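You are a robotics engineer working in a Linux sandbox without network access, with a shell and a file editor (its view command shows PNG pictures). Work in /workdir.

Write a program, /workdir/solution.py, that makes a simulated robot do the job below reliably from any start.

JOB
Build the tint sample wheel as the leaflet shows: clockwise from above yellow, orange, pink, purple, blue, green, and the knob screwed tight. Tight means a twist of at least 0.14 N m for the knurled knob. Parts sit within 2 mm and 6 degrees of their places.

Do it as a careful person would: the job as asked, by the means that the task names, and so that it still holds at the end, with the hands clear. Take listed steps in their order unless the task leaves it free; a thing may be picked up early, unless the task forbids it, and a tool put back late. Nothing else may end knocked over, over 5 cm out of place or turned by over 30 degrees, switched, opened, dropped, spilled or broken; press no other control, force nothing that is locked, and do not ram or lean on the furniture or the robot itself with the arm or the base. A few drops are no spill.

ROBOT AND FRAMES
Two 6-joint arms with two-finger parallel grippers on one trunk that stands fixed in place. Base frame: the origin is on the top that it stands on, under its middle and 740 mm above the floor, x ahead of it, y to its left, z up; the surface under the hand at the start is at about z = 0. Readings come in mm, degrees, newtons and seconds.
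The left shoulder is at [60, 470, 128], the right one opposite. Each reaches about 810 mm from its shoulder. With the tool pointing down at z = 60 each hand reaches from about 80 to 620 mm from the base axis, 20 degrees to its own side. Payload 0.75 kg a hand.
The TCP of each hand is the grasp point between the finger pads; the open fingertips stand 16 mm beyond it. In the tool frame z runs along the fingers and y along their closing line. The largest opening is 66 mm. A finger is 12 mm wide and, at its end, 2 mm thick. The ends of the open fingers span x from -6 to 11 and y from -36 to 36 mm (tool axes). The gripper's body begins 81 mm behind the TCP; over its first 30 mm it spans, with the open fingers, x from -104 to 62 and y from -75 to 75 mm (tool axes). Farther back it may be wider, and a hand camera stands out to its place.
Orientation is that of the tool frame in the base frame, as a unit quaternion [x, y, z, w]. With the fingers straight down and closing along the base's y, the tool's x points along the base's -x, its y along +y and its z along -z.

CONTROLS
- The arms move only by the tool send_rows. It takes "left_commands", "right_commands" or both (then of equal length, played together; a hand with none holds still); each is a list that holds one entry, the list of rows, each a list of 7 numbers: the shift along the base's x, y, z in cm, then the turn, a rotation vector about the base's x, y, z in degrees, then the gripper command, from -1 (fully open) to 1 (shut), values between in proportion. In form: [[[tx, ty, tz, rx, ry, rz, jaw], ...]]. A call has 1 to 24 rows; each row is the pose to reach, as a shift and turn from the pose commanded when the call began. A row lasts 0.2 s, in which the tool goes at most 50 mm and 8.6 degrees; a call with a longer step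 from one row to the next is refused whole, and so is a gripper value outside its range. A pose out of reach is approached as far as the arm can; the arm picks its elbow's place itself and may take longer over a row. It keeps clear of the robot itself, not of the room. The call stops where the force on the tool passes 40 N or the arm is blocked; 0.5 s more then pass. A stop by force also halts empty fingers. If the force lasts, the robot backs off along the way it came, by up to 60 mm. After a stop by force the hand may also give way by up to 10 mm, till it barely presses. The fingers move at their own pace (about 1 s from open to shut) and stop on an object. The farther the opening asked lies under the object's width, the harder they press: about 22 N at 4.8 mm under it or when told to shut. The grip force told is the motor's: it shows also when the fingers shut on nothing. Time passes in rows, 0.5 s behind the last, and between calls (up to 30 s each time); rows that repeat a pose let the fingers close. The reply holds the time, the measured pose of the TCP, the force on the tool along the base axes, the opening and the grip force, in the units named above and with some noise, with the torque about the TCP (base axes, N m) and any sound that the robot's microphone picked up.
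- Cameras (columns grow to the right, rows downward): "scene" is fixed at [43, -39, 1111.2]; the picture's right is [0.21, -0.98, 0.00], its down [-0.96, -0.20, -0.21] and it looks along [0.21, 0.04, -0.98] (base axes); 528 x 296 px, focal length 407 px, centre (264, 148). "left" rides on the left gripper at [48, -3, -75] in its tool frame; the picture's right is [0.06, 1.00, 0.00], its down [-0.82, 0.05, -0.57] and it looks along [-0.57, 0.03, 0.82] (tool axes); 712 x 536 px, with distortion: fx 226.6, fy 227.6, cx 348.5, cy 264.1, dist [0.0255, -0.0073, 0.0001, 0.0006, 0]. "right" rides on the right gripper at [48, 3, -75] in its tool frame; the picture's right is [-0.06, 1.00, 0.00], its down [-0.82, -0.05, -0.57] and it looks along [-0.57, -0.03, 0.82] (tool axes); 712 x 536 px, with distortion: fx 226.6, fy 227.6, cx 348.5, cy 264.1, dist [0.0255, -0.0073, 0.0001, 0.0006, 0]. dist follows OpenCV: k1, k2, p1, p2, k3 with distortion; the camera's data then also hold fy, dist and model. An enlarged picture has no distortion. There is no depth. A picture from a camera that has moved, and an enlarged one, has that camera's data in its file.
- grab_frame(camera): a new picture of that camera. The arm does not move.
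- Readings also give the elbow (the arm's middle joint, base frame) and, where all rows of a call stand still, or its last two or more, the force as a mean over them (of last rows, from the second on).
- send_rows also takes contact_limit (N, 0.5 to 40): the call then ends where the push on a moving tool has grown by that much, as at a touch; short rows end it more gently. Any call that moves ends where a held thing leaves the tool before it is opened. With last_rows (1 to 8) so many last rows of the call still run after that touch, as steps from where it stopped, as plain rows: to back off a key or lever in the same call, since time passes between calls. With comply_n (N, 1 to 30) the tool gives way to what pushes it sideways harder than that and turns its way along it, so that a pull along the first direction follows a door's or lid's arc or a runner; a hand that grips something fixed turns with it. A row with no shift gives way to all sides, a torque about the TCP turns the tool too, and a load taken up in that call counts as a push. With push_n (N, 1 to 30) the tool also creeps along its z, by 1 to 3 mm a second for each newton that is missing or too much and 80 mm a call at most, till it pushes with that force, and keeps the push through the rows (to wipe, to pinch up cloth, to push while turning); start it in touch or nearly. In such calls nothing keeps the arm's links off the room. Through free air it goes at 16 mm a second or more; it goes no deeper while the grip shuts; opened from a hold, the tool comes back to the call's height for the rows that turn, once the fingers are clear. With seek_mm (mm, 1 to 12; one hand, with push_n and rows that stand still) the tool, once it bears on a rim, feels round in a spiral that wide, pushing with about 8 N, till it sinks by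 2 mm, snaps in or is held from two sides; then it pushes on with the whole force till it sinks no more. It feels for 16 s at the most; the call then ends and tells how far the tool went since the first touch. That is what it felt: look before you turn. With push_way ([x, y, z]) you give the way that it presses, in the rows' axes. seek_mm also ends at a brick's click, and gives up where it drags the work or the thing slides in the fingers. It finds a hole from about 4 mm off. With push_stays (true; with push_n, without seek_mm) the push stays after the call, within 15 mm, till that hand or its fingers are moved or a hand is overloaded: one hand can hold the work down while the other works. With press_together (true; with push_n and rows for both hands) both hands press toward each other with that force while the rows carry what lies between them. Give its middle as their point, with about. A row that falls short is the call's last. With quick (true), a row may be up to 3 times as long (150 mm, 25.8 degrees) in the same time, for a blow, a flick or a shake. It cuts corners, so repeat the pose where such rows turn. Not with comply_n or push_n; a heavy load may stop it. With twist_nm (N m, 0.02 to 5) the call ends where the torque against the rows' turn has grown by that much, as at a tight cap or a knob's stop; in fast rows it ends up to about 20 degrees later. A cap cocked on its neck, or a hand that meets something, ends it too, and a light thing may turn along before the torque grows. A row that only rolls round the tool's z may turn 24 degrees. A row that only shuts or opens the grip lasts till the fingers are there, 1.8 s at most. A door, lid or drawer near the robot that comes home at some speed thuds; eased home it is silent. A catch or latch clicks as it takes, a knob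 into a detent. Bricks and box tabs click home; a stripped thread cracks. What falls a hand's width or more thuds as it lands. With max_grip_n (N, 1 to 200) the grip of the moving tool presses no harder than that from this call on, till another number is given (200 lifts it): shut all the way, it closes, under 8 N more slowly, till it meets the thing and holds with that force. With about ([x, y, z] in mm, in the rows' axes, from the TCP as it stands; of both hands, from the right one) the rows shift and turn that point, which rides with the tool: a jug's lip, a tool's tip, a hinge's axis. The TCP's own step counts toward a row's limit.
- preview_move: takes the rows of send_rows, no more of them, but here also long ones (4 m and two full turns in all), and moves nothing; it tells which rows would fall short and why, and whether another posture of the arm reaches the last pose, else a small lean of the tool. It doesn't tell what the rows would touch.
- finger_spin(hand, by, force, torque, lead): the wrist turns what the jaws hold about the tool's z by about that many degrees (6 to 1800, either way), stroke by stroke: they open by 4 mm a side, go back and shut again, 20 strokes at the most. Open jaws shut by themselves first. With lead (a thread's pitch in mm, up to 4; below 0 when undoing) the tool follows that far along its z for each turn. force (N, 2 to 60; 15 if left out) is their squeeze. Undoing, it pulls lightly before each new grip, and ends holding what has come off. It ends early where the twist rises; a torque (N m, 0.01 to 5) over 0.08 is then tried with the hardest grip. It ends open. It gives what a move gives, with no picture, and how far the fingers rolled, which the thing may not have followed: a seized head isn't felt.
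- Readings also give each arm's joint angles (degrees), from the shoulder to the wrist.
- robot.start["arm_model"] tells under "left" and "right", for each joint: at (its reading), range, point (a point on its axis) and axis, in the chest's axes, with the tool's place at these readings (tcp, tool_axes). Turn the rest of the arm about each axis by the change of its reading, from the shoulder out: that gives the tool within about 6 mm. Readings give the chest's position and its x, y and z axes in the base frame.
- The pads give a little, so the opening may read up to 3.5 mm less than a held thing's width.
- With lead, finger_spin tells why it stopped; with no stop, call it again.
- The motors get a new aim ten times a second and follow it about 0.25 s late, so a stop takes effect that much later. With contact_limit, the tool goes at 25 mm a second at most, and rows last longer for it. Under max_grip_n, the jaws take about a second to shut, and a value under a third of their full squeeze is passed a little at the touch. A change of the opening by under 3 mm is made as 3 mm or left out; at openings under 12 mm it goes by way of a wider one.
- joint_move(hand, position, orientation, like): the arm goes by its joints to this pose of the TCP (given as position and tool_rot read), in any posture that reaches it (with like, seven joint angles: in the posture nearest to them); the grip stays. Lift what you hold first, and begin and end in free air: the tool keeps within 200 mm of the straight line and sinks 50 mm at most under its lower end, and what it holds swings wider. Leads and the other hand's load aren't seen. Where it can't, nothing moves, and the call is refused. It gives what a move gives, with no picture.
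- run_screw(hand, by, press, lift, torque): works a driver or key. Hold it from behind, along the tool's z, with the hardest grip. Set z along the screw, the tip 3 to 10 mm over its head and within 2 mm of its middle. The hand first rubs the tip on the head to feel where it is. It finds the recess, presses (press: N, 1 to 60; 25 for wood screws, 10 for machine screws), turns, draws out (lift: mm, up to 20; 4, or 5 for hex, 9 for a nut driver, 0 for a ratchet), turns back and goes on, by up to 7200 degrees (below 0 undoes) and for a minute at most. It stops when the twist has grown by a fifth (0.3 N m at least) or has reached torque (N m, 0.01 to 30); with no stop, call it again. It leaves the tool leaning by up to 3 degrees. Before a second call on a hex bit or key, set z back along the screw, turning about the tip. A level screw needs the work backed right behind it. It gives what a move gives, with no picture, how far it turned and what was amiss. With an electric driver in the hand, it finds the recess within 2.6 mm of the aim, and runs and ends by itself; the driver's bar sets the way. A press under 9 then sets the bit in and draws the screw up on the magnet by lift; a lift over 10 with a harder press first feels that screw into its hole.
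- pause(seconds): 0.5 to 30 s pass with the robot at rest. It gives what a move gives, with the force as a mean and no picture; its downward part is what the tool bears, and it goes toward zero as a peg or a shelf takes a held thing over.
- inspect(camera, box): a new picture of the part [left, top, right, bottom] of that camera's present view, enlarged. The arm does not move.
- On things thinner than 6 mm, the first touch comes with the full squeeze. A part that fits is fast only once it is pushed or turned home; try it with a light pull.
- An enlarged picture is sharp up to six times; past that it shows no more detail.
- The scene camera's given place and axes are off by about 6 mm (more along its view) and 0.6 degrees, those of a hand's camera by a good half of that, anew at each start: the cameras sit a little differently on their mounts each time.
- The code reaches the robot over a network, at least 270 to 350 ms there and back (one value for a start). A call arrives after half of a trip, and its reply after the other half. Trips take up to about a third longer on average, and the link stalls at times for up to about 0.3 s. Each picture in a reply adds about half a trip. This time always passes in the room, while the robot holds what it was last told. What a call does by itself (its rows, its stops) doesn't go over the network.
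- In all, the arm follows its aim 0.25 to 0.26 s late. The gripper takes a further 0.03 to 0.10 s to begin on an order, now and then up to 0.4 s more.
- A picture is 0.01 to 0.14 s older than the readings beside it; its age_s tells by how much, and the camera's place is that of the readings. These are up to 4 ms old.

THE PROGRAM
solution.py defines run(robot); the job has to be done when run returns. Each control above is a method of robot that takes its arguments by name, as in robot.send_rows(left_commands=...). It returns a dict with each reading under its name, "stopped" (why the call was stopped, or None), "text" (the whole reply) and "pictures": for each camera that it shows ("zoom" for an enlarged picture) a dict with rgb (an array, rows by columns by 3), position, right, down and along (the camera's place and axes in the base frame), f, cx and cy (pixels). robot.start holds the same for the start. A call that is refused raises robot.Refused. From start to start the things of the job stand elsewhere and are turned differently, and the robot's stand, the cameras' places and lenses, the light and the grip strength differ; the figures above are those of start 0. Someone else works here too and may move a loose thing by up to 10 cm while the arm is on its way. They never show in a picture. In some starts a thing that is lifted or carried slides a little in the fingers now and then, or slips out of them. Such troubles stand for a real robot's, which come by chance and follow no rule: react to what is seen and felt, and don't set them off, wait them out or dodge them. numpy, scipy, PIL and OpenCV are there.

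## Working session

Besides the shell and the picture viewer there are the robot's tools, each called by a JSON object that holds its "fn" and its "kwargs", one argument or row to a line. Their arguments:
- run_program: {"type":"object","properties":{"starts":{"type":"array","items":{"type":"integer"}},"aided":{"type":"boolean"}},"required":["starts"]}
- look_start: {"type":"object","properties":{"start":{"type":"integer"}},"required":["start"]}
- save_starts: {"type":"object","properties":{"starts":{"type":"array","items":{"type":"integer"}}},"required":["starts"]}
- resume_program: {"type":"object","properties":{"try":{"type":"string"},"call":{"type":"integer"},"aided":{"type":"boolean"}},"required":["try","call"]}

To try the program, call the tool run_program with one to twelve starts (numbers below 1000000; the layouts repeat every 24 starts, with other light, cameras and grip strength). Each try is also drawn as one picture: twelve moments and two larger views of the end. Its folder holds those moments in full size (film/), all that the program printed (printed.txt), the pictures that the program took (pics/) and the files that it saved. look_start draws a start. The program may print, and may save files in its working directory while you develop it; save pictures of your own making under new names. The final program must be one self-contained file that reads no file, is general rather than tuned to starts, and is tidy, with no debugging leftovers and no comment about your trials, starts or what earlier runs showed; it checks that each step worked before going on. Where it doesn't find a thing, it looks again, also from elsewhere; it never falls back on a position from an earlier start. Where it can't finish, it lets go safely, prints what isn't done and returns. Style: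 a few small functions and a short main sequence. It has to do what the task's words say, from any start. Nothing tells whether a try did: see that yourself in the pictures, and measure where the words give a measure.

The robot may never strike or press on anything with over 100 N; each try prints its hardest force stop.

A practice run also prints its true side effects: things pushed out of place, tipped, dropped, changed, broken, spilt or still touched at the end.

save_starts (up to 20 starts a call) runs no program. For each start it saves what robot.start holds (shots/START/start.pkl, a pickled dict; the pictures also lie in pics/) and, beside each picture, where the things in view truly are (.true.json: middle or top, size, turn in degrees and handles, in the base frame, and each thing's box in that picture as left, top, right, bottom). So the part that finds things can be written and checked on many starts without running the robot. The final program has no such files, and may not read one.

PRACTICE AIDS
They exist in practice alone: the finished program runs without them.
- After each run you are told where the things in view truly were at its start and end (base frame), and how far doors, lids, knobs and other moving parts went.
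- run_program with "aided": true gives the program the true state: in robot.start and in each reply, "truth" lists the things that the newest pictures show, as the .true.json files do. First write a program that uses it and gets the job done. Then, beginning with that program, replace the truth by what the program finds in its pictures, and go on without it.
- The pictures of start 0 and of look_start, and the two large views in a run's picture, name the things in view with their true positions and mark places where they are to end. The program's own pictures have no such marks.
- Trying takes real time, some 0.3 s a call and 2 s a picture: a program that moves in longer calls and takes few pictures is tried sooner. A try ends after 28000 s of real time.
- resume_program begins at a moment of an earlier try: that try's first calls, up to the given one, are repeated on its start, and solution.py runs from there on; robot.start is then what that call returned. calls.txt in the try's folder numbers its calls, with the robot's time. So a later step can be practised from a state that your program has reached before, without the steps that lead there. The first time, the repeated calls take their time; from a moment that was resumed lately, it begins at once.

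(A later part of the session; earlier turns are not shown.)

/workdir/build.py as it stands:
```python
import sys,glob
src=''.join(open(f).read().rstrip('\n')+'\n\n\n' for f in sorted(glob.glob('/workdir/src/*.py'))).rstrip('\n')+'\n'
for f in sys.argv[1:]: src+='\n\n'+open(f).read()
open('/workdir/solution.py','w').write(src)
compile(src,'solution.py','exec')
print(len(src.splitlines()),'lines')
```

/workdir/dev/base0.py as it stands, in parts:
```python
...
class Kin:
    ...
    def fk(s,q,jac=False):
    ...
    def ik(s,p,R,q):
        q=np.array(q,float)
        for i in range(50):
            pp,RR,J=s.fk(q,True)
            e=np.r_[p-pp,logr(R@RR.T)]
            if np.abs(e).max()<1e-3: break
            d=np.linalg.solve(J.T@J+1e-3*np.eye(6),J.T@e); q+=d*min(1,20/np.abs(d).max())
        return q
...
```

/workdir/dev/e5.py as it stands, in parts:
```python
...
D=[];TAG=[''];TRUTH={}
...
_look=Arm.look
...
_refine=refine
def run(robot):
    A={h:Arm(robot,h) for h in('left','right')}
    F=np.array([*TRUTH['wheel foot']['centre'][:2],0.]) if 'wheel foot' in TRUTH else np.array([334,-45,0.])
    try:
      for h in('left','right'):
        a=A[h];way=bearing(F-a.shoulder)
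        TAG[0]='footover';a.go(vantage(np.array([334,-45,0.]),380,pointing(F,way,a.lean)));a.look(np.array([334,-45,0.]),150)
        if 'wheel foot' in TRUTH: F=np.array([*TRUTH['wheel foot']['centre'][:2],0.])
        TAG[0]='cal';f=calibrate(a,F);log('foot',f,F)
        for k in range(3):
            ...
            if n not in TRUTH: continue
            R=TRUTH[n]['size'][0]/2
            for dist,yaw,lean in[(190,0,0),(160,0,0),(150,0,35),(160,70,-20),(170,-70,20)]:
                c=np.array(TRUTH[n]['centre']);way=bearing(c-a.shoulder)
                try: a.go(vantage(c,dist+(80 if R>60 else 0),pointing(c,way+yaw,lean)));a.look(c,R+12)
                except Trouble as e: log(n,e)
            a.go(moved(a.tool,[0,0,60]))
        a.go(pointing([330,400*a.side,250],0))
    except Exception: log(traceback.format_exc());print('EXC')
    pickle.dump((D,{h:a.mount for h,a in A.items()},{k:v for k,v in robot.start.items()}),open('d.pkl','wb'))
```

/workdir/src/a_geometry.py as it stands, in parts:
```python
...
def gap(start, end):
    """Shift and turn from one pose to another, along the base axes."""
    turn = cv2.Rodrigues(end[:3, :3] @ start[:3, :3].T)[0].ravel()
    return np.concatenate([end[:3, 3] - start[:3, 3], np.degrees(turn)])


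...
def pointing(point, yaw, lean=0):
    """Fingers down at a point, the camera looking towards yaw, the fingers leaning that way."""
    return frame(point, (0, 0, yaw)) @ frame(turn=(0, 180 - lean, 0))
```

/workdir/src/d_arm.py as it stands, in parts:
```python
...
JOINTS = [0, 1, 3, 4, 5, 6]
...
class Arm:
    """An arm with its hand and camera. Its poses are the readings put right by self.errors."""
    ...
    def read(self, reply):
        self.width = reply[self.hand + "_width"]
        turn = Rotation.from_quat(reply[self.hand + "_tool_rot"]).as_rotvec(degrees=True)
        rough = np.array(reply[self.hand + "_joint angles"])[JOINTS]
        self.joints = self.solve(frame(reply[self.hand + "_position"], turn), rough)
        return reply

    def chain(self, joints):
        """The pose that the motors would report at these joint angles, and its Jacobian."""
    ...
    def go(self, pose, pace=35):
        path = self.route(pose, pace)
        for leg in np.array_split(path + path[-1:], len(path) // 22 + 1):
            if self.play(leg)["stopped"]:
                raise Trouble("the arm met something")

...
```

{"fn": "run_program", "kwargs": {
  "starts": [0,1,2,3],
  "aided": true
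}}

```text
start 0: the program ran to its end; ended at 6 s after 2 calls; force stops 0; side effects: none; picture: runs/009_start0/film.png
truly, at the start (base frame, mm): spacer sleeve middle [212.0, 130.0, 11.0], turned -64.0 degrees; lens wheel middle [389.0, 275.0, 27.0], turned -87.0 degrees; yellow sample lens middle [319.0, -337.0, 21.0], turned 28.0 degrees; orange sample lens middle [247.0, -226.0, 21.0], turned -56.0 degrees; pink sample lens middle [339.0, -403.0, 21.0], turned -90.0 degrees; purple sample lens middle [215.0, -446.0, 11.0], turned 19.0 degrees; blue sample lens middle [339.0, -247.0, 21.0], turned -90.0 degrees; green sample lens middle [202.0, -327.0, 9.0], turned 89.0 degrees; keeper disc middle [429.0, -257.0, 20.0], turned -90.0 degrees; nylon washer middle [429.0, -350.0, 22.0], turned -90.0 degrees; knurled knob middle [460.0, -393.0, 20.0], turned -22.0 degrees; right tint wheel parts board middle [359.0, -325.0, 12.0], turned -90.0 degrees; left tint wheel parts board middle [372.0, 256.0, 12.0], turned -87.0 degrees
truly, at the end (base frame, mm): spacer sleeve middle [212.0, 130.0, 11.0], turned -64.0 degrees; lens wheel middle [389.0, 275.0, 27.0], turned -87.0 degrees; yellow sample lens middle [319.0, -337.0, 21.0], turned 28.0 degrees; orange sample lens middle [247.0, -226.0, 21.0], turned -56.0 degrees; pink sample lens middle [339.0, -403.0, 21.0], turned -90.0 degrees; purple sample lens middle [215.0, -446.0, 11.0], turned 19.0 degrees; blue sample lens middle [339.0, -247.0, 21.0], turned -90.0 degrees; green sample lens middle [202.0, -327.0, 9.0], turned 89.0 degrees; keeper disc middle [429.0, -257.0, 20.0], turned -90.0 degrees; nylon washer middle [429.0, -350.0, 22.0], turned -90.0 degrees; knurled knob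 middle [460.0, -393.0, 20.0], turned -22.0 degrees; wheel foot middle [359.0, -45.0, 45.0], turned -90.0 degrees; right tint wheel parts board middle [359.0, -325.0, 12.0], turned -90.0 degrees; left tint wheel parts board middle [372.0, 256.0, 12.0], turned -87.0 degrees; tint wheel leaflet middle [617.0, -124.0, 133.0], turned -88.0 degrees
EXC

start 1: the program ran to its end; ended at 6 s after 2 calls; force stops 0; side effects: none; picture: runs/009_start1/film.png
truly, at the start (base frame, mm): spacer sleeve middle [163.0, 205.0, 11.0], turned 86.0 degrees; lens wheel middle [365.0, 323.0, 21.0], turned -59.0 degrees; yellow sample lens middle [317.0, -347.0, 21.0], turned 63.0 degrees; orange sample lens middle [125.0, -313.0, 9.0], turned -149.0 degrees; pink sample lens middle [278.0, -459.0, 17.0], turned -16.0 degrees; purple sample lens middle [214.0, -374.0, 21.0], turned 132.0 degrees; blue sample lens middle [267.0, -227.0, 21.0], turned 11.0 degrees; green sample lens middle [170.0, -240.0, 15.0], turned 109.0 degrees; keeper disc middle [372.0, -194.0, 19.0], turned -180.0 degrees; nylon washer middle [379.0, -350.0, 22.0], turned -90.0 degrees; knurled knob middle [430.0, -431.0, 20.0], turned -138.0 degrees; right tint wheel parts board middle [309.0, -325.0, 12.0], turned -90.0 degrees; left tint wheel parts board middle [328.0, 210.0, 12.0], turned -95.0 degrees; wheel foot middle [309.0, -45.0, 45.0], turned -90.0 degrees
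truly, at the end (base frame, mm): spacer sleeve middle [163.0, 205.0, 11.0], turned 86.0 degrees; lens wheel middle [365.0, 323.0, 21.0], turned -59.0 degrees; yellow sample lens middle [317.0, -347.0, 21.0], turned 63.0 degrees; orange sample lens middle [125.0, -313.0, 9.0], turned -149.0 degrees; pink sample lens middle [278.0, -459.0, 17.0], turned -16.0 degrees; purple sample lens middle [214.0, -374.0, 21.0], turned 132.0 degrees; blue sample lens middle [267.0, -227.0, 21.0], turned 11.0 degrees; green sample lens middle [170.0, -240.0, 15.0], turned 109.0 degrees; keeper disc middle [372.0, -194.0, 19.0], turned -180.0 degrees; nylon washer middle [379.0, -350.0, 22.0], turned -90.0 degrees; knurled knob middle [430.0, -431.0, 20.0], turned -138.0 degrees; right tint wheel parts board middle [309.0, -325.0, 12.0], turned -90.0 degrees; wheel foot middle [309.0, -45.0, 45.0], turned -90.0 degrees; left tint wheel parts board middle [328.0, 210.0, 12.0], turned -95.0 degrees; tint wheel leaflet middle [579.0, -45.0, 133.0], turned -90.0 degrees
EXC

start 2: the program ran to its end; ended at 5 s after 2 calls; force stops 0; side effects: none; picture: runs/009_start2/film.png
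truly, at the start (base frame, mm): spacer sleeve middle [167.0, 176.0, 12.0], turned -102.0 degrees; lens wheel middle [344.0, 216.0, 27.0], turned -98.0 degrees; yellow sample lens middle [289.0, -325.0, 21.0], turned -90.0 degrees; orange sample lens middle [217.0, -247.0, 21.0], turned -90.0 degrees; pink sample lens middle [326.0, -395.0, 21.0], turned -116.0 degrees; purple sample lens middle [201.0, -379.0, 21.0], turned 134.0 degrees; blue sample lens middle [289.0, -247.0, 21.0], turned -90.0 degrees; green sample lens middle [135.0, -304.0, 9.0], turned -68.0 degrees; keeper disc middle [379.0, -257.0, 20.0], turned -90.0 degrees; nylon washer middle [379.0, -350.0, 22.0], turned -90.0 degrees; knurled knob middle [395.0, -448.0, 20.0], turned 127.0 degrees; wheel foot middle [309.0, -45.0, 45.0], turned -90.0 degrees; right tint wheel parts board middle [309.0, -325.0, 12.0], turned -90.0 degrees; left tint wheel parts board middle [324.0, 201.0, 12.0], turned -98.0 degrees; tint wheel leaflet middle [579.0, -45.0, 133.0], turned -90.0 degrees
truly, at the end (base frame, mm): spacer sleeve middle [167.0, 176.0, 12.0], turned -102.0 degrees; lens wheel middle [344.0, 216.0, 27.0], turned -98.0 degrees; yellow sample lens middle [289.0, -325.0, 21.0], turned -90.0 degrees; orange sample lens middle [217.0, -247.0, 21.0], turned -90.0 degrees; pink sample lens middle [326.0, -395.0, 21.0], turned -116.0 degrees; purple sample lens middle [201.0, -379.0, 21.0], turned 134.0 degrees; blue sample lens middle [289.0, -247.0, 21.0], turned -90.0 degrees; green sample lens middle [135.0, -304.0, 9.0], turned -68.0 degrees; keeper disc middle [379.0, -257.0, 20.0], turned -90.0 degrees; nylon washer middle [379.0, -350.0, 22.0], turned -90.0 degrees; knurled knob middle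 [395.0, -448.0, 20.0], turned 127.0 degrees; right tint wheel parts board middle [309.0, -325.0, 12.0], turned -90.0 degrees; wheel foot middle [309.0, -45.0, 45.0], turned -90.0 degrees; left tint wheel parts board middle [324.0, 201.0, 12.0], turned -98.0 degrees; tint wheel leaflet middle [579.0, -45.0, 133.0], turned -90.0 degrees
EXC

start 3: the program ran to its end; ended at 5 s after 2 calls; force stops 0; side effects: none; picture: runs/009_start3/film.png
truly, at the start (base frame, mm): spacer sleeve middle [125.0, 107.0, 11.0], turned 23.0 degrees; lens wheel middle [312.0, 198.0, 27.0], turned -103.0 degrees; yellow sample lens middle [280.0, -339.0, 21.0], turned -36.0 degrees; orange sample lens middle [201.0, -433.0, 21.0], turned 158.0 degrees; pink sample lens middle [289.0, -403.0, 21.0], turned -90.0 degrees; purple sample lens middle [187.0, -341.0, 21.0], turned -44.0 degrees; blue sample lens middle [266.0, -192.0, 17.0], turned 29.0 degrees; green sample lens middle [128.0, -264.0, 9.0], turned 139.0 degrees; keeper disc middle [401.0, -209.0, 20.0], turned -33.0 degrees; nylon washer middle [379.0, -350.0, 22.0], turned -90.0 degrees; knurled knob middle [383.0, -465.0, 14.0], turned -2.0 degrees; right tint wheel parts board middle [309.0, -325.0, 12.0], turned -90.0 degrees; left tint wheel parts board middle [290.0, 185.0, 12.0], turned -103.0 degrees; red tape gun middle [223.0, 829.0, 29.0], turned 10.0 degrees
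truly, at the end (base frame, mm): spacer sleeve middle [125.0, 107.0, 11.0], turned 23.0 degrees; lens wheel middle [312.0, 198.0, 27.0], turned -103.0 degrees; yellow sample lens middle [280.0, -339.0, 21.0], turned -36.0 degrees; orange sample lens middle [201.0, -433.0, 21.0], turned 158.0 degrees; pink sample lens middle [289.0, -403.0, 21.0], turned -90.0 degrees; purple sample lens middle [187.0, -341.0, 21.0], turned -44.0 degrees; blue sample lens middle [266.0, -192.0, 17.0], turned 29.0 degrees; green sample lens middle [128.0, -264.0, 9.0], turned 139.0 degrees; keeper disc middle [401.0, -209.0, 20.0], turned -33.0 degrees; nylon washer middle [379.0, -350.0, 22.0], turned -90.0 degrees; knurled knob middle [383.0, -465.0, 14.0], turned -2.0 degrees; wheel foot middle [309.0, -45.0, 45.0], turned -90.0 degrees; left tint wheel parts board middle [290.0, 185.0, 12.0], turned -103.0 degrees; right tint wheel parts board middle [309.0, -325.0, 12.0], turned -90.0 degrees; tint wheel leaflet middle [581.0, -49.0, 133.0], turned -90.0 degrees
EXC
```

```bash
cd /workdir; cat runs/009_start0/log.txt; cat runs/009_start0/calls.txt
```

```text
Traceback (most recent call last):
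  File "solution.py", line 481, in run
    TAG[0]='footover';a.go(vantage(np.array([334,-45,0.]),380,pointing(F,way,a.lean)));a.look(np.array([334,-45,0.]),150)
                                                                                       ~~~~~~^^^^^^^^^^^^^^^^^^^^^^^^^^^^
  File "solution.py", line 467, in look
    v=_look(s,p,r)
  File "solution.py", line 381, in look
    picture = self.read(self.robot.inspect(camera=self.hand, box=box))["pictures"]["zoom"]
              ~~~~~~~~~^^^^^^^^^^^^^^^^^^^^^^^^^^^^^^^^^^^^^^^^^^^^^^^
  File "solution.py", line 463, in read
    return _read(s,r)
  File "solution.py", line 273, in read
    self.width = reply[self.hand + "_width"]
                 ~~~~~^^^^^^^^^^^^^^^^^^^^^^
KeyError: 'left_width'

1 5.2 s send_rows
2 5.5 s inspect
```

```bash
cd /workdir && sed -i 's/picture = self.read(self.robot.inspect(camera=self.hand, box=box))\["pictures"\]/picture = self.robot.inspect(camera=self.hand, box=box)["pictures"]/' src/d_arm.py && python3 - <<'EOF'
s=open('/workdir/dev/e5.py').read()
s=s.replace("""    v=_look(s,p,r)
    D.append(dict(hand=s.hand,tag=TAG[0],pic=s.reply['pictures']['zoom'],""","""    v=_look(s,p,r)
    D.append(dict(hand=s.hand,tag=TAG[0],pic=LAST[0]['pictures']['zoom'],""")
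s=s.replace("""def run(robot):
""","""LAST=[None]
class Spy:
    def __init__(s,r): s.r=r
    def __getattr__(s,k): return getattr(s.r,k)
    def inspect(s,**k):
        r=LAST[0]=s.r.inspect(**k)
        for t in r.get('truth') or []: TRUTH[t['name']]=t
        return r
def run(robot):
    robot=Spy(robot)
""")
s=s.replace("print('EXC')","print(traceback.format_exc()[-300:])")
open('/workdir/dev/e5.py','w').write(s)
EOF
python3 build.py dev/e5.py
```

```text
514 lines
```

{"fn": "run_program", "kwargs": {
  "starts": [0],
  "aided": true
}}

```text
start 0: the program ran to its end; ended at 173 s after 90 calls; force stops 0; side effects: none; picture: runs/010_start0/film.png
truly, at the start (base frame, mm): spacer sleeve middle [212.0, 130.0, 11.0], turned -64.0 degrees; lens wheel middle [389.0, 275.0, 27.0], turned -87.0 degrees; yellow sample lens middle [319.0, -337.0, 21.0], turned 28.0 degrees; orange sample lens middle [247.0, -226.0, 21.0], turned -56.0 degrees; pink sample lens middle [339.0, -403.0, 21.0], turned -90.0 degrees; purple sample lens middle [215.0, -446.0, 11.0], turned 19.0 degrees; blue sample lens middle [339.0, -247.0, 21.0], turned -90.0 degrees; green sample lens middle [202.0, -327.0, 9.0], turned 89.0 degrees; keeper disc middle [429.0, -257.0, 20.0], turned -90.0 degrees; nylon washer middle [429.0, -350.0, 22.0], turned -90.0 degrees; knurled knob middle [460.0, -393.0, 20.0], turned -22.0 degrees; right tint wheel parts board middle [359.0, -325.0, 12.0], turned -90.0 degrees; left tint wheel parts board middle [372.0, 256.0, 12.0], turned -87.0 degrees
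truly, at the end (base frame, mm): spacer sleeve middle [212.0, 130.0, 11.0], turned -64.0 degrees; lens wheel middle [389.0, 275.0, 27.0], turned -87.0 degrees; yellow sample lens middle [319.0, -337.0, 21.0], turned 28.0 degrees; orange sample lens middle [247.0, -226.0, 21.0], turned -56.0 degrees; pink sample lens middle [339.0, -403.0, 21.0], turned -90.0 degrees; purple sample lens middle [215.0, -446.0, 11.0], turned 19.0 degrees; blue sample lens middle [339.0, -247.0, 21.0], turned -90.0 degrees; green sample lens middle [202.0, -327.0, 9.0], turned 89.0 degrees; keeper disc middle [429.0, -257.0, 20.0], turned -90.0 degrees; nylon washer middle [429.0, -350.0, 22.0], turned -90.0 degrees; knurled knob middle [460.0, -393.0, 20.0], turned -22.0 degrees; left tint wheel parts board middle [372.0, 256.0, 12.0], turned -87.0 degrees; right tint wheel parts board middle [359.0, -325.0, 12.0], turned -90.0 degrees
45,0.]),150)
                      ~~~~^^^^^^^^^^^^^^^^^^^^^^^^^^^^^^^^^^^^^^^^^^^^^^^^^^^^^^^^^^^^
  File "solution.py", line 359, in go
    path = self.route(pose, pace)
  File "solution.py", line 345, in route
    raise Trouble("a pose is out of reach")
<run_path>.Trouble: a pose is out of reach
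```

```bash
cd /workdir; cat runs/010_start0/log.txt
```

```text
adjust 1 0 [-0.19  0.41  0.13  2.19 -0.3   0.33  0.12  0.1   0.3   0.06 -0.02 -0.02 -0.18 -0.02  0.1 ] (array([355.24, -47.9 ,   0.  ]), np.float64(0.06083906351567145))
adjust 2 0 [-0.12  0.73 -0.33  2.58 -0.2  -0.98 -0.06 -0.11 -0.    0.1   0.01  0.05  0.14 -0.    0.16] (array([353.27, -50.87,   0.  ]), np.float64(0.06179214634369879))
adjust 3 0 [-0.05  0.67 -0.16  2.51 -0.41 -0.92 -0.58 -0.62  0.05  0.15  0.14  0.05  0.16 -0.03  0.16] (array([352.6 , -51.77,   0.  ]), np.float64(0.06787998256576903))
adjust 4 0 [-1.06 -0.16  0.13  2.73  0.3  -1.67 -1.3  -1.39  5.9   0.01  0.14  0.07 -1.   -0.19  0.21] (array([359.3 , -46.23,   0.  ]), np.float64(0.06704388771443276))
adjust 5 0 [-0.79 -0.77  0.54  2.61  0.01 -1.66 -1.72 -1.31  6.58  0.07  0.27  0.07 -1.04  0.01  0.49] (array([357.13, -47.38,   0.  ]), np.float64(0.07303006370912028))
adjust 6 0 [ 0.19 -0.65  0.53  2.65 -0.06 -1.6  -1.59 -1.48  6.73  0.01  0.26  0.07 -0.05  0.    0.48] (array([348.2 , -52.69,   0.  ]), np.float64(0.07455343345084957))
adjust 7 0 [-2.14 -0.07  0.16  2.7   0.11 -1.68 -1.58 -1.84  5.55 -0.08  0.28  0.08 -1.66 -0.4   0.32] (array([369.18, -41.14,   0.  ]), np.float64(0.10126736420788919))
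adjust 8 0 [-2.06 -0.33  0.14  2.7   0.19 -1.67 -1.44 -1.84  5.46 -0.07  0.22  0.08 -1.65 -0.16  0.44] (array([368.3, -41.3,   0. ]), np.float64(0.10462743615787572))
adjust 9 0 [-2.01 -0.34  0.14  2.7   0.19 -1.68 -1.44 -1.9   5.48 -0.09  0.22  0.08 -1.64 -0.15  0.45] (array([367.88, -41.54,   0.  ]), np.float64(0.09978130687781925))
adjust 9 1 [-2.57 -0.46  0.16  2.69  0.2  -1.85 -1.22 -1.41  5.59  0.09  0.16 -0.13 -1.24  0.04  0.41] (array([373.13, -38.15,   0.  ]), np.float64(0.11158716924193923))
foot [373.13 -38.15   0.  ] [359. -45.   0.]
arrive [-1.28  0.92 -4.76  0.45  0.82  0.03]
  settle [ 0.21  0.86 -1.46  0.3   0.13 -0.  ]
  settle [ 0.01 -0.62 -0.75 -0.19  0.02  0.19]
  settle [-0.12 -0.44  1.06  0.   -0.01 -0.33]
  settle [ 0.73 -1.08  1.43 -0.3  -0.17  0.2 ]
  trim [-0.38  0.34  1.04  0.18  0.26  0.37]
  trim [ 0.74 -0.98  1.63 -0.46 -0.21  0.3 ]
  trim [-1.27  1.89  0.45  0.44  0.5   0.35]
  trim [ 0.31 -0.4   1.53 -0.43 -0.07  0.54]
  trim [ 0.52 -0.49  1.63 -0.43 -0.07  0.54]
  dip [-1.24  0.71 -3.66  0.61  0.58 -0.  ]
arrive [-0.28 -2.77  2.27 -0.42  0.1  -0.2 ]
  settle [ 0.32  1.   -1.51  0.48  0.16 -0.04]
  settle [ 1.56 -1.33 -0.21 -0.23 -0.04  0.46]
  settle [ 0.59  0.33  1.7  -0.15 -0.01  0.04]
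  settle [ 0.39  0.44 -3.33  0.05 -0.11  0.12]
  trim [-1.27  1.46 -4.29  0.28  0.27 -0.02]
  trim [-0.36 -0.49 -3.09 -0.14 -0.03 -0.07]
  trim [-0.1   0.23 -4.34  0.16 -0.2  -0.01]
  trim [-0.85  0.78 -4.21  0.33  0.12 -0.  ]
  trim [-0.21 -1.26 -3.82 -0.3  -0.36 -0.17]
  dip [ 0.63  0.76  0.64  0.28 -0.2   0.07]
arrive [ 2.59 -1.21  1.83 -0.45 -0.4   0.02]
  settle [-1.52  0.6   2.2   0.07  0.26 -0.2 ]
  settle [ 0.63 -0.62  0.71  0.19 -0.19 -0.02]
  settle [-0.59 -1.96  0.9  -0.31  0.08 -0.09]
  settle [ 1.17 -0.89 -1.88  0.02 -0.26 -0.05]
  trim [-3.16  2.9  -4.5   0.91  0.88  0.02]
  trim [ 3.   -0.7  -2.05 -0.15 -0.8   0.05]
  trim [-1.24 -0.59 -3.06 -0.26  0.44 -0.  ]
  trim [ 2.45  0.36 -2.61 -0.09 -0.42  0.15]
  trim [-2.88  1.61 -3.92  0.34  1.06  0.05]
  dip [ 0.99  0.07 -2.33  0.06 -0.06  0.22]
Traceback (most recent call last):
  File "solution.py", line 490, in run
    TAG[0]='footover';a.go(vantage(np.array([334,-45,0.]),380,pointing(F,way,a.lean)));a.look(np.array([334,-45,0.]),150)
                      ~~~~^^^^^^^^^^^^^^^^^^^^^^^^^^^^^^^^^^^^^^^^^^^^^^^^^^^^^^^^^^^^
  File "solution.py", line 359, in go
    path = self.route(pose, pace)
  File "solution.py", line 345, in route
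    raise Trouble("a pose is out of reach")
<run_path>.Trouble: a pose is out of reach
```

```bash
cd /workdir && cat dev/e3.py; head -c 6000 runs/007_start0/printed.txt; ls runs/007_start0
```

```text
def run(robot):
    a=Arm(robot,'right');D=[]
    def log(tag):
        D.append((tag,a.r['t'],a.cp.copy(),a.cR.copy(),a.p,a.R,a.q,a.f,a.m,a.w))
    a.line([350,-60,140],down(),hold=3);log('arr')
    q0=a.kin.ik(a.cp,a.cR,a.q)
    def goq(qs): a.send([a.kin.fk(q) for q in qs])
    for j,amp in enumerate([2,2.5,2.5,4,4,4]):
        for u in list(np.linspace(0,1,6)[1:])+list(np.linspace(1,-1,11)[1:])+list(np.linspace(-1,0,6)[1:]):
            q=q0.copy();q[j]+=amp*u;goq([q]);log(('j',j))
    amp=np.array([1.0,1.2,-1.2,1.5,1.5,1.5])
    rng=np.random.default_rng(0)
    for per in (1,2,3):
      for t in range(4):
        a.line(*a.kin.fk(q0+rng.normal(size=6)*1.5),hold=2);a.line(*a.kin.fk(q0),hold=2);log('rand')
        n=24//per
        goq([q0+amp*(-1)**k*(1-(k+1)/n) for k in range(n) for _ in range(per)]);log(('dither',per))
    for k in range(5):
        a.take(robot.pause(seconds=3));log('pause')
    pickle.dump((D,a.kin.__dict__),open('d.pkl','wb'))
calls.txt
d.pkl
film
film.png
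pics
printed.txt
solution.py
```

```bash
cd /workdir && cat > /tmp/t.py <<'EOF'
import pickle,numpy as np
np.set_printoptions(precision=2,suppress=True,linewidth=200)
ns={};exec(open('dev/base0.py').read(),ns)
D,kd=pickle.load(open('runs/007_start0/d.pkl','rb'))
k=ns['Kin'].__new__(ns['Kin']);k.__dict__=kd
pc=pm=None
for tag,t,cp,cR,p,R,q,f,m,w in D:
    qc=k.ik(cp,cR,q);qm=k.ik(p,R,q)
    if pc is not None and tag[0]=='j' and tag[1] in (1,3,4): print(tag[1],'cmd',round((qc-pc)[tag[1]],2),'moved',qm-pm,'lag',qc-qm)
    pc,pm=qc,qm
EOF
python3 /tmp/t.py
```

```text
1 cmd 0.5 moved [-0.01  0.04  0.18  0.01 -0.63 -0.01] lag [ 0.09  0.36 -0.96  0.58  0.67 -0.3 ]
1 cmd 0.5 moved [0.06 0.65 0.01 0.21 0.04 0.05] lag [ 0.03  0.21 -0.97  0.38  0.63 -0.35]
1 cmd 0.5 moved [-0.02  0.6  -0.1   0.04  0.23 -0.14] lag [ 0.05  0.11 -0.87  0.34  0.4  -0.21]
1 cmd 0.5 moved [-0.    0.31  0.11 -0.13 -0.23  0.12] lag [ 0.05  0.3  -0.98  0.47  0.63 -0.33]
1 cmd 0.5 moved [ 0.05  0.65 -0.15 -0.05  0.16  0.06] lag [ 0.    0.15 -0.83  0.51  0.46 -0.39]
1 cmd -0.5 moved [ 0.    0.1  -0.03 -0.04  0.18  0.  ] lag [ 0.   -0.46 -0.8   0.55  0.28 -0.39]
1 cmd -0.5 moved [ 0.01 -0.1   0.14  0.   -0.03  0.01] lag [-0.01 -0.85 -0.93  0.55  0.31 -0.4 ]
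1 cmd -0.5 moved [ 0.03  0.04 -0.09 -0.03 -0.11 -0.08] lag [-0.04 -1.39 -0.84  0.58  0.42 -0.32]
1 cmd -0.5 moved [-0.01 -0.28  0.05  0.07  0.13 -0.01] lag [-0.03 -1.62 -0.89  0.51  0.29 -0.31]
1 cmd -0.5 moved [ 0.   -0.92 -0.03  0.03 -0.3   0.11] lag [-0.04 -1.2  -0.87  0.48  0.58 -0.42]
1 cmd -0.5 moved [-0.04 -0.26 -0.1   0.06  0.26 -0.05] lag [ 0.   -1.44 -0.77  0.42  0.32 -0.37]
1 cmd -0.5 moved [ 0.03 -0.27  0.01 -0.03  0.1   0.04] lag [-0.03 -1.67 -0.78  0.44  0.22 -0.41]
1 cmd -0.5 moved [ 0.07 -0.93  0.03 -0.1  -0.16  0.07] lag [-0.1  -1.24 -0.81  0.55  0.38 -0.48]
1 cmd -0.5 moved [-0.03 -0.29 -0.02  0.04  0.05 -0.03] lag [-0.07 -1.46 -0.79  0.51  0.33 -0.44]
1 cmd -0.5 moved [-0.03 -0.42 -0.03  0.13  0.26 -0.04] lag [-0.04 -1.54 -0.76  0.38  0.07 -0.41]
1 cmd 0.5 moved [-0.01 -0.23  0.28  0.01 -0.47 -0.  ] lag [-0.04 -0.81 -1.05  0.37  0.54 -0.4 ]
1 cmd 0.5 moved [ 0.04  0.04  0.09 -0.09 -0.19 -0.07] lag [-0.07 -0.35 -1.13  0.46  0.73 -0.33]
1 cmd 0.5 moved [-0.03  0.07 -0.16  0.06  0.41  0.08] lag [-0.04  0.08 -0.98  0.4   0.32 -0.41]
1 cmd 0.5 moved [ 0.07  0.39  0.14 -0.17 -0.08  0.08] lag [-0.11  0.19 -1.12  0.57  0.41 -0.5 ]
1 cmd 0.5 moved [-0.04  0.49 -0.07  0.08  0.06 -0.04] lag [-0.08  0.2  -1.05  0.49  0.35 -0.45]
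3 cmd 0.8 moved [-0.03  0.02  0.09  0.72  0.26 -0.08] lag [-0.1  -0.24 -1.14  0.56  0.51 -0.43]
3 cmd 0.8 moved [ 0.03 -0.08  0.11  0.6   0.1  -0.01] lag [-0.14 -0.16 -1.25  0.76  0.41 -0.42]
3 cmd 0.8 moved [ 0.03  0.12 -0.22  0.74 -0.37  0.09] lag [-0.17 -0.28 -1.03  0.82  0.77 -0.5 ]
3 cmd 0.8 moved [-0.05 -0.04  0.07  0.99 -0.04 -0.02] lag [-0.11 -0.24 -1.11  0.63  0.81 -0.49]
3 cmd 0.8 moved [ 0.02  0.01  0.01  0.76  0.09 -0.15] lag [-0.13 -0.25 -1.12  0.67  0.72 -0.34]
3 cmd -0.8 moved [ 0.04 -0.04  0.   -0.64  0.14  0.1 ] lag [-0.17 -0.21 -1.13  0.51  0.58 -0.43]
3 cmd -0.8 moved [ 0.    0.05 -0.1  -0.55  0.23  0.05] lag [-0.18 -0.26 -1.02  0.25  0.35 -0.48]
3 cmd -0.8 moved [-0.03 -0.04  0.05 -0.95 -0.25  0.04] lag [-0.15 -0.22 -1.07  0.4   0.6  -0.52]
3 cmd -0.8 moved [ 0.01  0.1  -0.21 -0.71  0.32 -0.05] lag [-0.15 -0.32 -0.86  0.31  0.28 -0.46]
3 cmd -0.8 moved [ 0.04 -0.09  0.11 -0.73  0.03  0.09] lag [-0.19 -0.24 -0.97  0.24  0.26 -0.55]
3 cmd -0.8 moved [-0.09  0.05 -0.07 -0.79 -0.26 -0.15] lag [-0.1  -0.29 -0.9   0.24  0.52 -0.4 ]
3 cmd -0.8 moved [ 0.04 -0.09  0.14 -0.67 -0.1  -0.02] lag [-0.14 -0.2  -1.04  0.1   0.61 -0.38]
3 cmd -0.8 moved [-0.01  0.04 -0.15 -0.86  0.35  0.04] lag [-0.13 -0.24 -0.88  0.17  0.26 -0.42]
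3 cmd -0.8 moved [ 0.05  0.07 -0.08 -0.98 -0.39 -0.1 ] lag [-0.18 -0.31 -0.8   0.35  0.65 -0.32]
3 cmd -0.8 moved [-0.07 -0.02 -0.05 -0.46  0.3  -0.05] lag [-0.1  -0.29 -0.76  0.    0.35 -0.27]
3 cmd 0.8 moved [ 0.05  0.03  0.12  0.35 -0.05  0.03] lag [-0.15 -0.32 -0.88  0.45  0.4  -0.3 ]
3 cmd 0.8 moved [ 0.02 -0.05  0.15  0.8  -0.24 -0.03] lag [-0.17 -0.27 -1.03  0.45  0.64 -0.27]
3 cmd 0.8 moved [-0.04  0.03 -0.09  0.76  0.17  0.01] lag [-0.13 -0.3  -0.93  0.49  0.46 -0.28]
3 cmd 0.8 moved [ 0.   -0.03  0.08  0.67  0.   -0.04] lag [-0.13 -0.27 -1.01  0.62  0.46 -0.24]
3 cmd 0.8 moved [-0.    0.03 -0.05  0.8  -0.12  0.05] lag [-0.13 -0.31 -0.96  0.62  0.59 -0.29]
4 cmd 0.8 moved [ 0.01 -0.09  0.2   0.21  0.59 -0.01] lag [-0.14 -0.21 -1.17  0.42  0.79 -0.28]
4 cmd 0.8 moved [-0.01  0.06 -0.1   0.01  1.03 -0.01] lag [-0.13 -0.28 -1.06  0.41  0.56 -0.27]
4 cmd 0.8 moved [-0.02 -0.03  0.03  0.04  0.73 -0.03] lag [-0.11 -0.25 -1.09  0.36  0.64 -0.25]
4 cmd 0.8 moved [ 0.02  0.09 -0.12 -0.02  0.86  0.02] lag [-0.13 -0.34 -0.97  0.38  0.58 -0.26]
4 cmd 0.8 moved [ 0.03  0.01 -0.04 -0.07  0.54  0.03] lag [-0.16 -0.35 -0.93  0.46  0.83 -0.29]
4 cmd -0.8 moved [-0.04  0.04 -0.06  0.01 -0.39 -0.04] lag [-0.12 -0.39 -0.86  0.45  0.42 -0.25]
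4 cmd -0.8 moved [ 0.02 -0.06  0.12  0.08 -0.57  0.02] lag [-0.14 -0.33 -0.98  0.37  0.19 -0.27]
4 cmd -0.8 moved [-0.03  0.04 -0.09 -0.1  -1.01 -0.02] lag [-0.11 -0.37 -0.89  0.48  0.39 -0.25]
4 cmd -0.8 moved [ 0.04 -0.04  0.03 -0.11 -0.63  0.05] lag [-0.15 -0.33 -0.92  0.59  0.22 -0.31]
4 cmd -0.8 moved [-0.03 -0.08  0.12  0.11 -0.8  -0.03] lag [-0.13 -0.25 -1.04  0.47  0.22 -0.28]
4 cmd -0.8 moved [ 0.02  0.02 -0.06 -0.05 -0.69  0.03] lag [-0.15 -0.28 -0.97  0.52  0.11 -0.3 ]
4 cmd -0.8 moved [-0.02 -0.03 -0.02  0.02 -0.77 -0.02] lag [-0.13 -0.25 -0.95  0.5   0.08 -0.28]
4 cmd -0.8 moved [ 0.02  0.11 -0.19 -0.05 -0.65  0.03] lag [-0.15 -0.36 -0.75  0.54 -0.07 -0.31]
4 cmd -0.8 moved [ 0.02 -0.07  0.15 -0.01 -1.06  0.02] lag [-0.17 -0.28 -0.9   0.55  0.19 -0.33]
4 cmd -0.8 moved [ 0.    0.   -0.01  0.02 -0.81  0.  ] lag [-0.17 -0.28 -0.88  0.54  0.2  -0.34]
4 cmd 0.8 moved [ 0.01  0.03 -0.08  0.11  0.68 -0.  ] lag [-0.18 -0.32 -0.81  0.42  0.31 -0.33]
4 cmd 0.8 moved [-0.06 -0.    0.01  0.11  0.63 -0.07] lag [-0.12 -0.31 -0.82  0.31  0.48 -0.26]
4 cmd 0.8 moved [ 0.04  0.05 -0.04 -0.11  0.75  0.05] lag [-0.17 -0.36 -0.77  0.42  0.53 -0.32]
4 cmd 0.8 moved [-0.02 -0.06  0.08  0.08  0.46 -0.03] lag [-0.15 -0.3  -0.85  0.34  0.87 -0.29]
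4 cmd 0.8 moved [ 0.01  0.03  0.08 -0.02  0.71  0.01] lag [-0.15 -0.34 -0.93  0.36  0.96 -0.3 ]
```

```bash
cd /workdir && cat > /tmp/t.py <<'EOF'
import pickle,numpy as np
np.set_printoptions(precision=2,suppress=True,linewidth=200)
ns={};exec(open('dev/base0.py').read(),ns)
D,kd=pickle.load(open('runs/007_start0/d.pkl','rb'))
k=ns['Kin'].__new__(ns['Kin']);k.__dict__=kd
pc=pm=None;E=[]
for tag,t,cp,cR,p,R,q,f,m,w in D:
    qc=k.ik(cp,cR,q);qm=q
    pp,RR=k.fk(q);E.append(np.r_[p-pp,ns['logr'](R@RR.T)])
    if pc is not None and tag[0]=='j' and tag[1] in (0,2,3,4): print(tag[1],'cmd',round((qc-pc)[tag[1]],2),'moved',qm-pm,'dp',p-p0,'cmd dp',cp-cp0)
    if tag=='pause': print(q,p,ns['logr'](R@cR.T))
    pc,pm,p0,cp0=qc,qm,p,cp
print(np.std(E,0))
EOF
python3 /tmp/t.py
```

```text
0 cmd 0.4 moved [0.2 0.  0.  0.  0.  0.3] dp [-1.3  1.4 -0.1] cmd dp [-2.87  2.01 -0.  ]
0 cmd 0.4 moved [ 0.6  0.  -0.1 -0.3 -0.1  0. ] dp [-3.2  2.4  0. ] cmd dp [-2.88  1.99 -0.  ]
0 cmd 0.4 moved [ 0.3  0.1 -0.1 -0.1  0.2  0. ] dp [-2.4  1.3  0.2] cmd dp [-2.9   1.97  0.  ]
0 cmd 0.4 moved [0.5 0.  0.  0.  0.  0. ] dp [-3.3  2.1 -0.2] cmd dp [-2.91  1.95  0.  ]
0 cmd 0.4 moved [0.3 0.  0.  0.  0.  0. ] dp [-2.1  1.8  0.4] cmd dp [-2.92  1.93  0.  ]
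0 cmd -0.4 moved [0. 0. 0. 0. 0. 0.] dp [-0.2  0.3  0.1] cmd dp [ 2.92 -1.93  0.  ]
0 cmd -0.4 moved [0. 0. 0. 0. 0. 0.] dp [ 0.3 -0.1  0. ] cmd dp [ 2.91 -1.95 -0.  ]
0 cmd -0.4 moved [-0.5  0.  -0.1  0.   0.   0. ] dp [ 3.5 -2.  -0.2] cmd dp [ 2.9  -1.97  0.  ]
0 cmd -0.4 moved [-0.5  0.   0.   0.   0.   0. ] dp [ 3.5 -2.6  0.1] cmd dp [ 2.88 -1.99  0.  ]
0 cmd -0.4 moved [-0.3  0.   0.   0.   0.   0. ] dp [ 2.5 -1.8 -0.1] cmd dp [ 2.87 -2.01  0.  ]
0 cmd -0.4 moved [-0.5  0.1  0.   0.1 -0.1  0. ] dp [ 3.6 -1.7  0. ] cmd dp [ 2.86 -2.03  0.  ]
0 cmd -0.4 moved [-0.4  0.   0.   0.  -0.1  0. ] dp [ 3.  -2.2 -0.1] cmd dp [ 2.84 -2.05  0.  ]
0 cmd -0.4 moved [-0.4  0.   0.   0.  -0.2  0. ] dp [ 3.1 -1.  -0.3] cmd dp [ 2.83 -2.07  0.  ]
0 cmd -0.4 moved [-0.3  0.   0.   0.   0.6  0. ] dp [ 1.  -3.4  0.1] cmd dp [ 2.81 -2.09 -0.  ]
0 cmd -0.4 moved [-0.5  0.   0.  -0.1 -0.1 -0.1] dp [ 3.7 -2.4 -0.1] cmd dp [ 2.8  -2.11  0.  ]
0 cmd 0.4 moved [0.  0.  0.  0.  0.  0.1] dp [0.4 0.  0. ] cmd dp [-2.8   2.11 -0.  ]
0 cmd 0.4 moved [0.1 0.  0.  0.  0.  0. ] dp [-0.7  0.5  0.1] cmd dp [-2.81  2.09  0.  ]
0 cmd 0.4 moved [ 0.5  0.  -0.1  0.   0.2  0. ] dp [-3.2  2.4  0.5] cmd dp [-2.83  2.07  0.  ]
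0 cmd 0.4 moved [ 0.4  0.  -0.1  0.   0.   0. ] dp [-3.1  1.9  0. ] cmd dp [-2.84  2.05  0.  ]
0 cmd 0.4 moved [ 0.4  0.  -0.1  0.   0.1  0. ] dp [-3.   2.5  0.5] cmd dp [-2.86  2.03  0.  ]
2 cmd 0.5 moved [0.  0.1 0.  0.  0.1 0. ] dp [-0.3 -0.4 -1.1] cmd dp [-1.1  -1.56 -2.61]
2 cmd 0.5 moved [ 0.   0.   0.5  0.  -0.3  0. ] dp [-0.6 -0.5 -2.6] cmd dp [-1.11 -1.57 -2.59]
2 cmd 0.5 moved [0.  0.  0.5 0.  0.3 0. ] dp [-1.6 -2.8 -2.9] cmd dp [-1.13 -1.59 -2.57]
2 cmd 0.5 moved [ 0.   0.   0.4  0.  -0.3  0. ] dp [-0.4 -0.6 -2.4] cmd dp [-1.14 -1.61 -2.55]
2 cmd 0.5 moved [0.  0.  0.5 0.  0.2 0. ] dp [-1.9 -2.3 -2.3] cmd dp [-1.15 -1.63 -2.54]
2 cmd -0.5 moved [ 0.   0.1  0.   0.  -0.1  0. ] dp [ 0.3  0.5 -0.2] cmd dp [1.15 1.63 2.54]
2 cmd -0.5 moved [ 0.   0.1 -0.4  0.   0.3  0. ] dp [0.4 0.8 1.1] cmd dp [1.14 1.61 2.55]
2 cmd -0.5 moved [ 0.   0.1 -0.2  0.  -0.4  0. ] dp [1.3 1.7 0.4] cmd dp [1.13 1.59 2.57]
2 cmd -0.5 moved [ 0.   0.  -0.6  0.   0.1  0. ] dp [1.2 1.5 2.9] cmd dp [1.11 1.57 2.59]
2 cmd -0.5 moved [ 0.   0.  -0.6  0.   0.1  0. ] dp [1.2 2.  3. ] cmd dp [1.1  1.56 2.61]
2 cmd -0.5 moved [ 0.   0.  -0.1  0.  -0.1  0. ] dp [0.3 0.4 0.2] cmd dp [1.09 1.54 2.62]
2 cmd -0.5 moved [ 0.   0.  -0.7 -0.1 -0.1  0. ] dp [1.7 2.1 3.5] cmd dp [1.07 1.52 2.64]
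2 cmd -0.5 moved [ 0.   0.  -0.5  0.1  0.2  0. ] dp [0.8 1.6 2.9] cmd dp [1.06 1.5  2.65]
2 cmd -0.5 moved [ 0.   0.  -0.7  0.   0.1  0. ] dp [1.1 1.7 3.5] cmd dp [1.05 1.48 2.67]
2 cmd -0.5 moved [ 0.   0.  -0.4  0.  -0.1  0. ] dp [1.2 1.7 2.1] cmd dp [1.03 1.46 2.69]
2 cmd 0.5 moved [ 0.   0.   0.   0.  -0.3  0. ] dp [0.5 0.8 0.1] cmd dp [-1.03 -1.46 -2.69]
2 cmd 0.5 moved [0.  0.  0.5 0.  0.1 0. ] dp [-1.3 -1.9 -2.7] cmd dp [-1.05 -1.48 -2.67]
2 cmd 0.5 moved [0.  0.  0.2 0.  0.  0. ] dp [-0.6 -0.8 -1.5] cmd dp [-1.06 -1.5  -2.65]
2 cmd 0.5 moved [0.  0.  0.6 0.  0.  0. ] dp [-1.1 -1.4 -2.6] cmd dp [-1.07 -1.52 -2.64]
2 cmd 0.5 moved [ 0.   0.   0.9  0.  -0.2  0. ] dp [-1.7 -2.6 -5.1] cmd dp [-1.09 -1.54 -2.62]
3 cmd 0.8 moved [0.  0.  0.2 0.6 0.2 0. ] dp [-2.6  0.3 -0.6] cmd dp [-2.27  1.61  0.02]
3 cmd 0.8 moved [ 0.1  0.  -0.1  0.7  0.3  0. ] dp [-2.4  0.7  0.1] cmd dp [-2.27  1.61  0.06]
3 cmd 0.8 moved [ 0.   0.   0.   0.8 -0.6  0. ] dp [-1.1  3.4  0.1] cmd dp [-2.27  1.61  0.1 ]
3 cmd 0.8 moved [0.  0.  0.  0.9 0.  0. ] dp [-2.5  1.6  0.1] cmd dp [-2.26  1.61  0.14]
3 cmd 0.8 moved [0.  0.  0.  0.7 0.1 0. ] dp [-2.5  1.3  0. ] cmd dp [-2.26  1.61  0.18]
3 cmd -0.8 moved [ 0.   0.   0.  -0.5  0.2  0. ] dp [ 1.2 -1.5  0.2] cmd dp [ 2.26 -1.61 -0.18]
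3 cmd -0.8 moved [ 0.   0.   0.  -0.6  0.1  0. ] dp [ 1.3 -1.4  0. ] cmd dp [ 2.26 -1.61 -0.14]
3 cmd -0.8 moved [ 0.   0.  -0.1 -1.  -0.1  0. ] dp [ 3.3 -1.5  0. ] cmd dp [ 2.27 -1.61 -0.1 ]
3 cmd -0.8 moved [ 0.   0.1  0.  -0.6  0.1  0. ] dp [ 1.8 -1.6  0.2] cmd dp [ 2.27 -1.61 -0.06]
3 cmd -0.8 moved [ 0.   0.  -0.1 -0.7  0.2  0. ] dp [ 1.5 -1.7  0.2] cmd dp [ 2.27 -1.61 -0.02]
3 cmd -0.8 moved [ 0.   0.   0.  -1.  -0.3  0. ] dp [ 3.6 -1.1 -0.1] cmd dp [ 2.27 -1.61  0.02]
3 cmd -0.8 moved [ 0.   0.   0.  -0.5  0.   0. ] dp [ 1.5 -1.3  0.1] cmd dp [ 2.27 -1.61  0.06]
3 cmd -0.8 moved [ 0.   0.  -0.1 -0.9  0.3  0. ] dp [ 2.2 -2.3  0.6] cmd dp [ 2.27 -1.6   0.1 ]
3 cmd -0.8 moved [ 0.   0.   0.  -0.9 -0.4 -0.2] dp [ 3.4 -0.3  0. ] cmd dp [ 2.27 -1.6   0.13]
3 cmd -0.8 moved [ 0.   0.   0.  -0.6  0.2  0. ] dp [ 1.3 -2.   0.5] cmd dp [ 2.27 -1.6   0.17]
3 cmd 0.8 moved [ 0.   0.   0.2  0.4 -0.1  0. ] dp [-1.5  0.7 -1. ] cmd dp [-2.27  1.6  -0.17]
3 cmd 0.8 moved [0.  0.  0.  0.8 0.  0. ] dp [-2.3  1.9 -0.5] cmd dp [-2.27  1.6  -0.13]
3 cmd 0.8 moved [0.  0.  0.  0.7 0.  0. ] dp [-2.   1.1  0.1] cmd dp [-2.27  1.6  -0.1 ]
3 cmd 0.8 moved [0.  0.  0.  0.7 0.  0. ] dp [-2.1  1.1 -0.2] cmd dp [-2.27  1.61 -0.06]
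3 cmd 0.8 moved [ 0.   0.   0.   0.8 -0.1  0.1] dp [-1.9  2.1 -0.1] cmd dp [-2.27  1.61 -0.02]
4 cmd 0.8 moved [0.  0.  0.1 0.2 0.7 0. ] dp [-2.3 -1.9 -0.2] cmd dp [-1.61 -2.28  0.02]
4 cmd 0.8 moved [0. 0. 0. 0. 1. 0.] dp [-1.8 -2.6  0.1] cmd dp [-1.61 -2.28  0.06]
4 cmd 0.8 moved [ 0.   0.  -0.1  0.   0.7  0. ] dp [-1.5 -2.2  0.2] cmd dp [-1.61 -2.27  0.1 ]
4 cmd 0.8 moved [0.  0.  0.  0.  0.7 0. ] dp [-1.5 -2.   0. ] cmd dp [-1.61 -2.27  0.14]
4 cmd 0.8 moved [0.  0.  0.  0.  0.6 0. ] dp [-1.  -1.4  0.3] cmd dp [-1.61 -2.27  0.18]
4 cmd -0.8 moved [ 0.   0.   0.   0.  -0.5  0. ] dp [ 1.2  1.1 -0.1] cmd dp [ 1.61  2.27 -0.18]
4 cmd -0.8 moved [ 0.   0.   0.   0.  -0.4 -0.1] dp [ 0.5  1.5 -0.2] cmd dp [ 1.61  2.27 -0.14]
4 cmd -0.8 moved [ 0.   0.   0.  -0.1 -1.   0. ] dp [ 2.7  2.8 -0.1] cmd dp [ 1.61  2.27 -0.1 ]
4 cmd -0.8 moved [ 0.   0.   0.   0.  -0.7  0. ] dp [1.2 1.7 0.1] cmd dp [ 1.61  2.28 -0.06]
4 cmd -0.8 moved [ 0.   0.   0.   0.  -0.7  0. ] dp [1.2 2.  0. ] cmd dp [ 1.61  2.28 -0.02]
4 cmd -0.8 moved [ 0.   0.  -0.1  0.  -0.6  0.1] dp [1.5 2.2 0.1] cmd dp [1.61 2.28 0.02]
4 cmd -0.8 moved [ 0.   0.   0.   0.  -0.8  0. ] dp [1.7 2.2 0.4] cmd dp [1.61 2.28 0.06]
4 cmd -0.8 moved [ 0.   0.   0.   0.  -0.8  0. ] dp [1.7 2.5 0.1] cmd dp [1.61 2.27 0.1 ]
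4 cmd -0.8 moved [ 0.   0.  -0.1  0.  -0.9  0. ] dp [1.7 2.6 0. ] cmd dp [1.61 2.27 0.14]
4 cmd -0.8 moved [ 0.   0.   0.   0.  -0.8  0. ] dp [1.6 2.4 0.2] cmd dp [1.61 2.27 0.17]
4 cmd 0.8 moved [0.  0.  0.  0.1 0.6 0. ] dp [-1.6 -1.4  0. ] cmd dp [-1.61 -2.27 -0.17]
4 cmd 0.8 moved [0.  0.  0.  0.  0.7 0. ] dp [-1.2 -1.9 -0.1] cmd dp [-1.61 -2.27 -0.14]
4 cmd 0.8 moved [0.  0.  0.  0.  0.7 0. ] dp [-1.4 -2.  -0.3] cmd dp [-1.61 -2.27 -0.1 ]
4 cmd 0.8 moved [0.  0.  0.  0.  0.5 0. ] dp [-1.2 -1.5  0.1] cmd dp [-1.61 -2.28 -0.06]
4 cmd 0.8 moved [0.  0.  0.1 0.  0.7 0. ] dp [-1.6 -2.3 -0.7] cmd dp [-1.61 -2.28 -0.02]
[54.9 31.  63.7 -0.3 86.5 54.8] [349.  -61.2 130.1] [-1.15  0.46 -0.  ]
[54.9 31.  63.7 -0.3 86.5 54.8] [348.9 -61.1 130.6] [-1.15  0.34 -0.  ]
[54.9 31.  63.6 -0.3 86.5 54.8] [348.9 -61.  130.9] [-1.15  0.34 -0.  ]
[54.9 31.  63.6 -0.3 86.5 54.8] [349.  -61.  131.1] [-1.03  0.34 -0.  ]
[54.9 31.  63.6 -0.3 86.5 54.8] [349.3 -60.8 131.3] [-1.03  0.34 -0.  ]
[0.23 0.23 0.3  0.06 0.06 0.06]
```

```bash
cd /workdir && cat > dev/e6.py <<'EOF'
import pickle,traceback
np.set_printoptions(precision=2,suppress=True,linewidth=200)
LOG=open('log.txt','w')
def log(*a): print(*a,file=LOG,flush=True)
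def run(robot):
    a=Arm(robot,'right')
    a.go(pointing([350,-60,150],55))
    S=[None]
    def show(tag,r):
        a.read(r);q=np.array(r['right_joint angles'])[JOINTS];p=np.array(r['right_position'])
        if S[0] is not None: log(tag,'dq',q-S[0][0],'dp',p-S[0][1])
        S[0]=(q,p)
    def send(tag,rows,**k): show(tag,robot.send_rows(right_commands=[[[*map(float,np.r_[r[:3]/10,r[3:]]),-1] for r in rows]],**k))
    Z=np.zeros(6)
    show('',robot.pause(seconds=1))
    for i in range(8): send('zero1',[Z])
    for i in range(6): send('zero4',[Z]*4)
    def dj(j,d):
        v=np.zeros(6);v[j]=d;return gap(a.chain(a.joints)[0],a.chain(a.joints+v)[0])
    for i in range(12): send('p+.1',[dj(4,.1)])
    for i in range(12): send('p-.1 x4',[dj(4,-.1)]*4)
    for i in range(12): send('r+.1',[dj(3,.1)])
    for i in range(12): send('z-.5',[np.array([0,0,-.5,0,0,0])])
    for i in range(8): send('z-2 ramp',[np.array([0,0,-2*k/6,0,0,0]) for k in range(1,7)])
    for i in range(8): send('p+.2 cl',[dj(4,.2)],contact_limit=30)
    q=a.joints.copy()
    for i in range(12):
        q[4]-=.1;T=a.chain(q)[0]
        try: show('jm -.1',robot.joint_move(hand='right',position=T[:3,3].tolist(),orientation=Rotation.from_matrix(T[:3,:3]).as_quat().tolist()))
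        except Exception as e: log(e)
EOF
python3 build.py dev/e6.py
```

```text
483 lines
```

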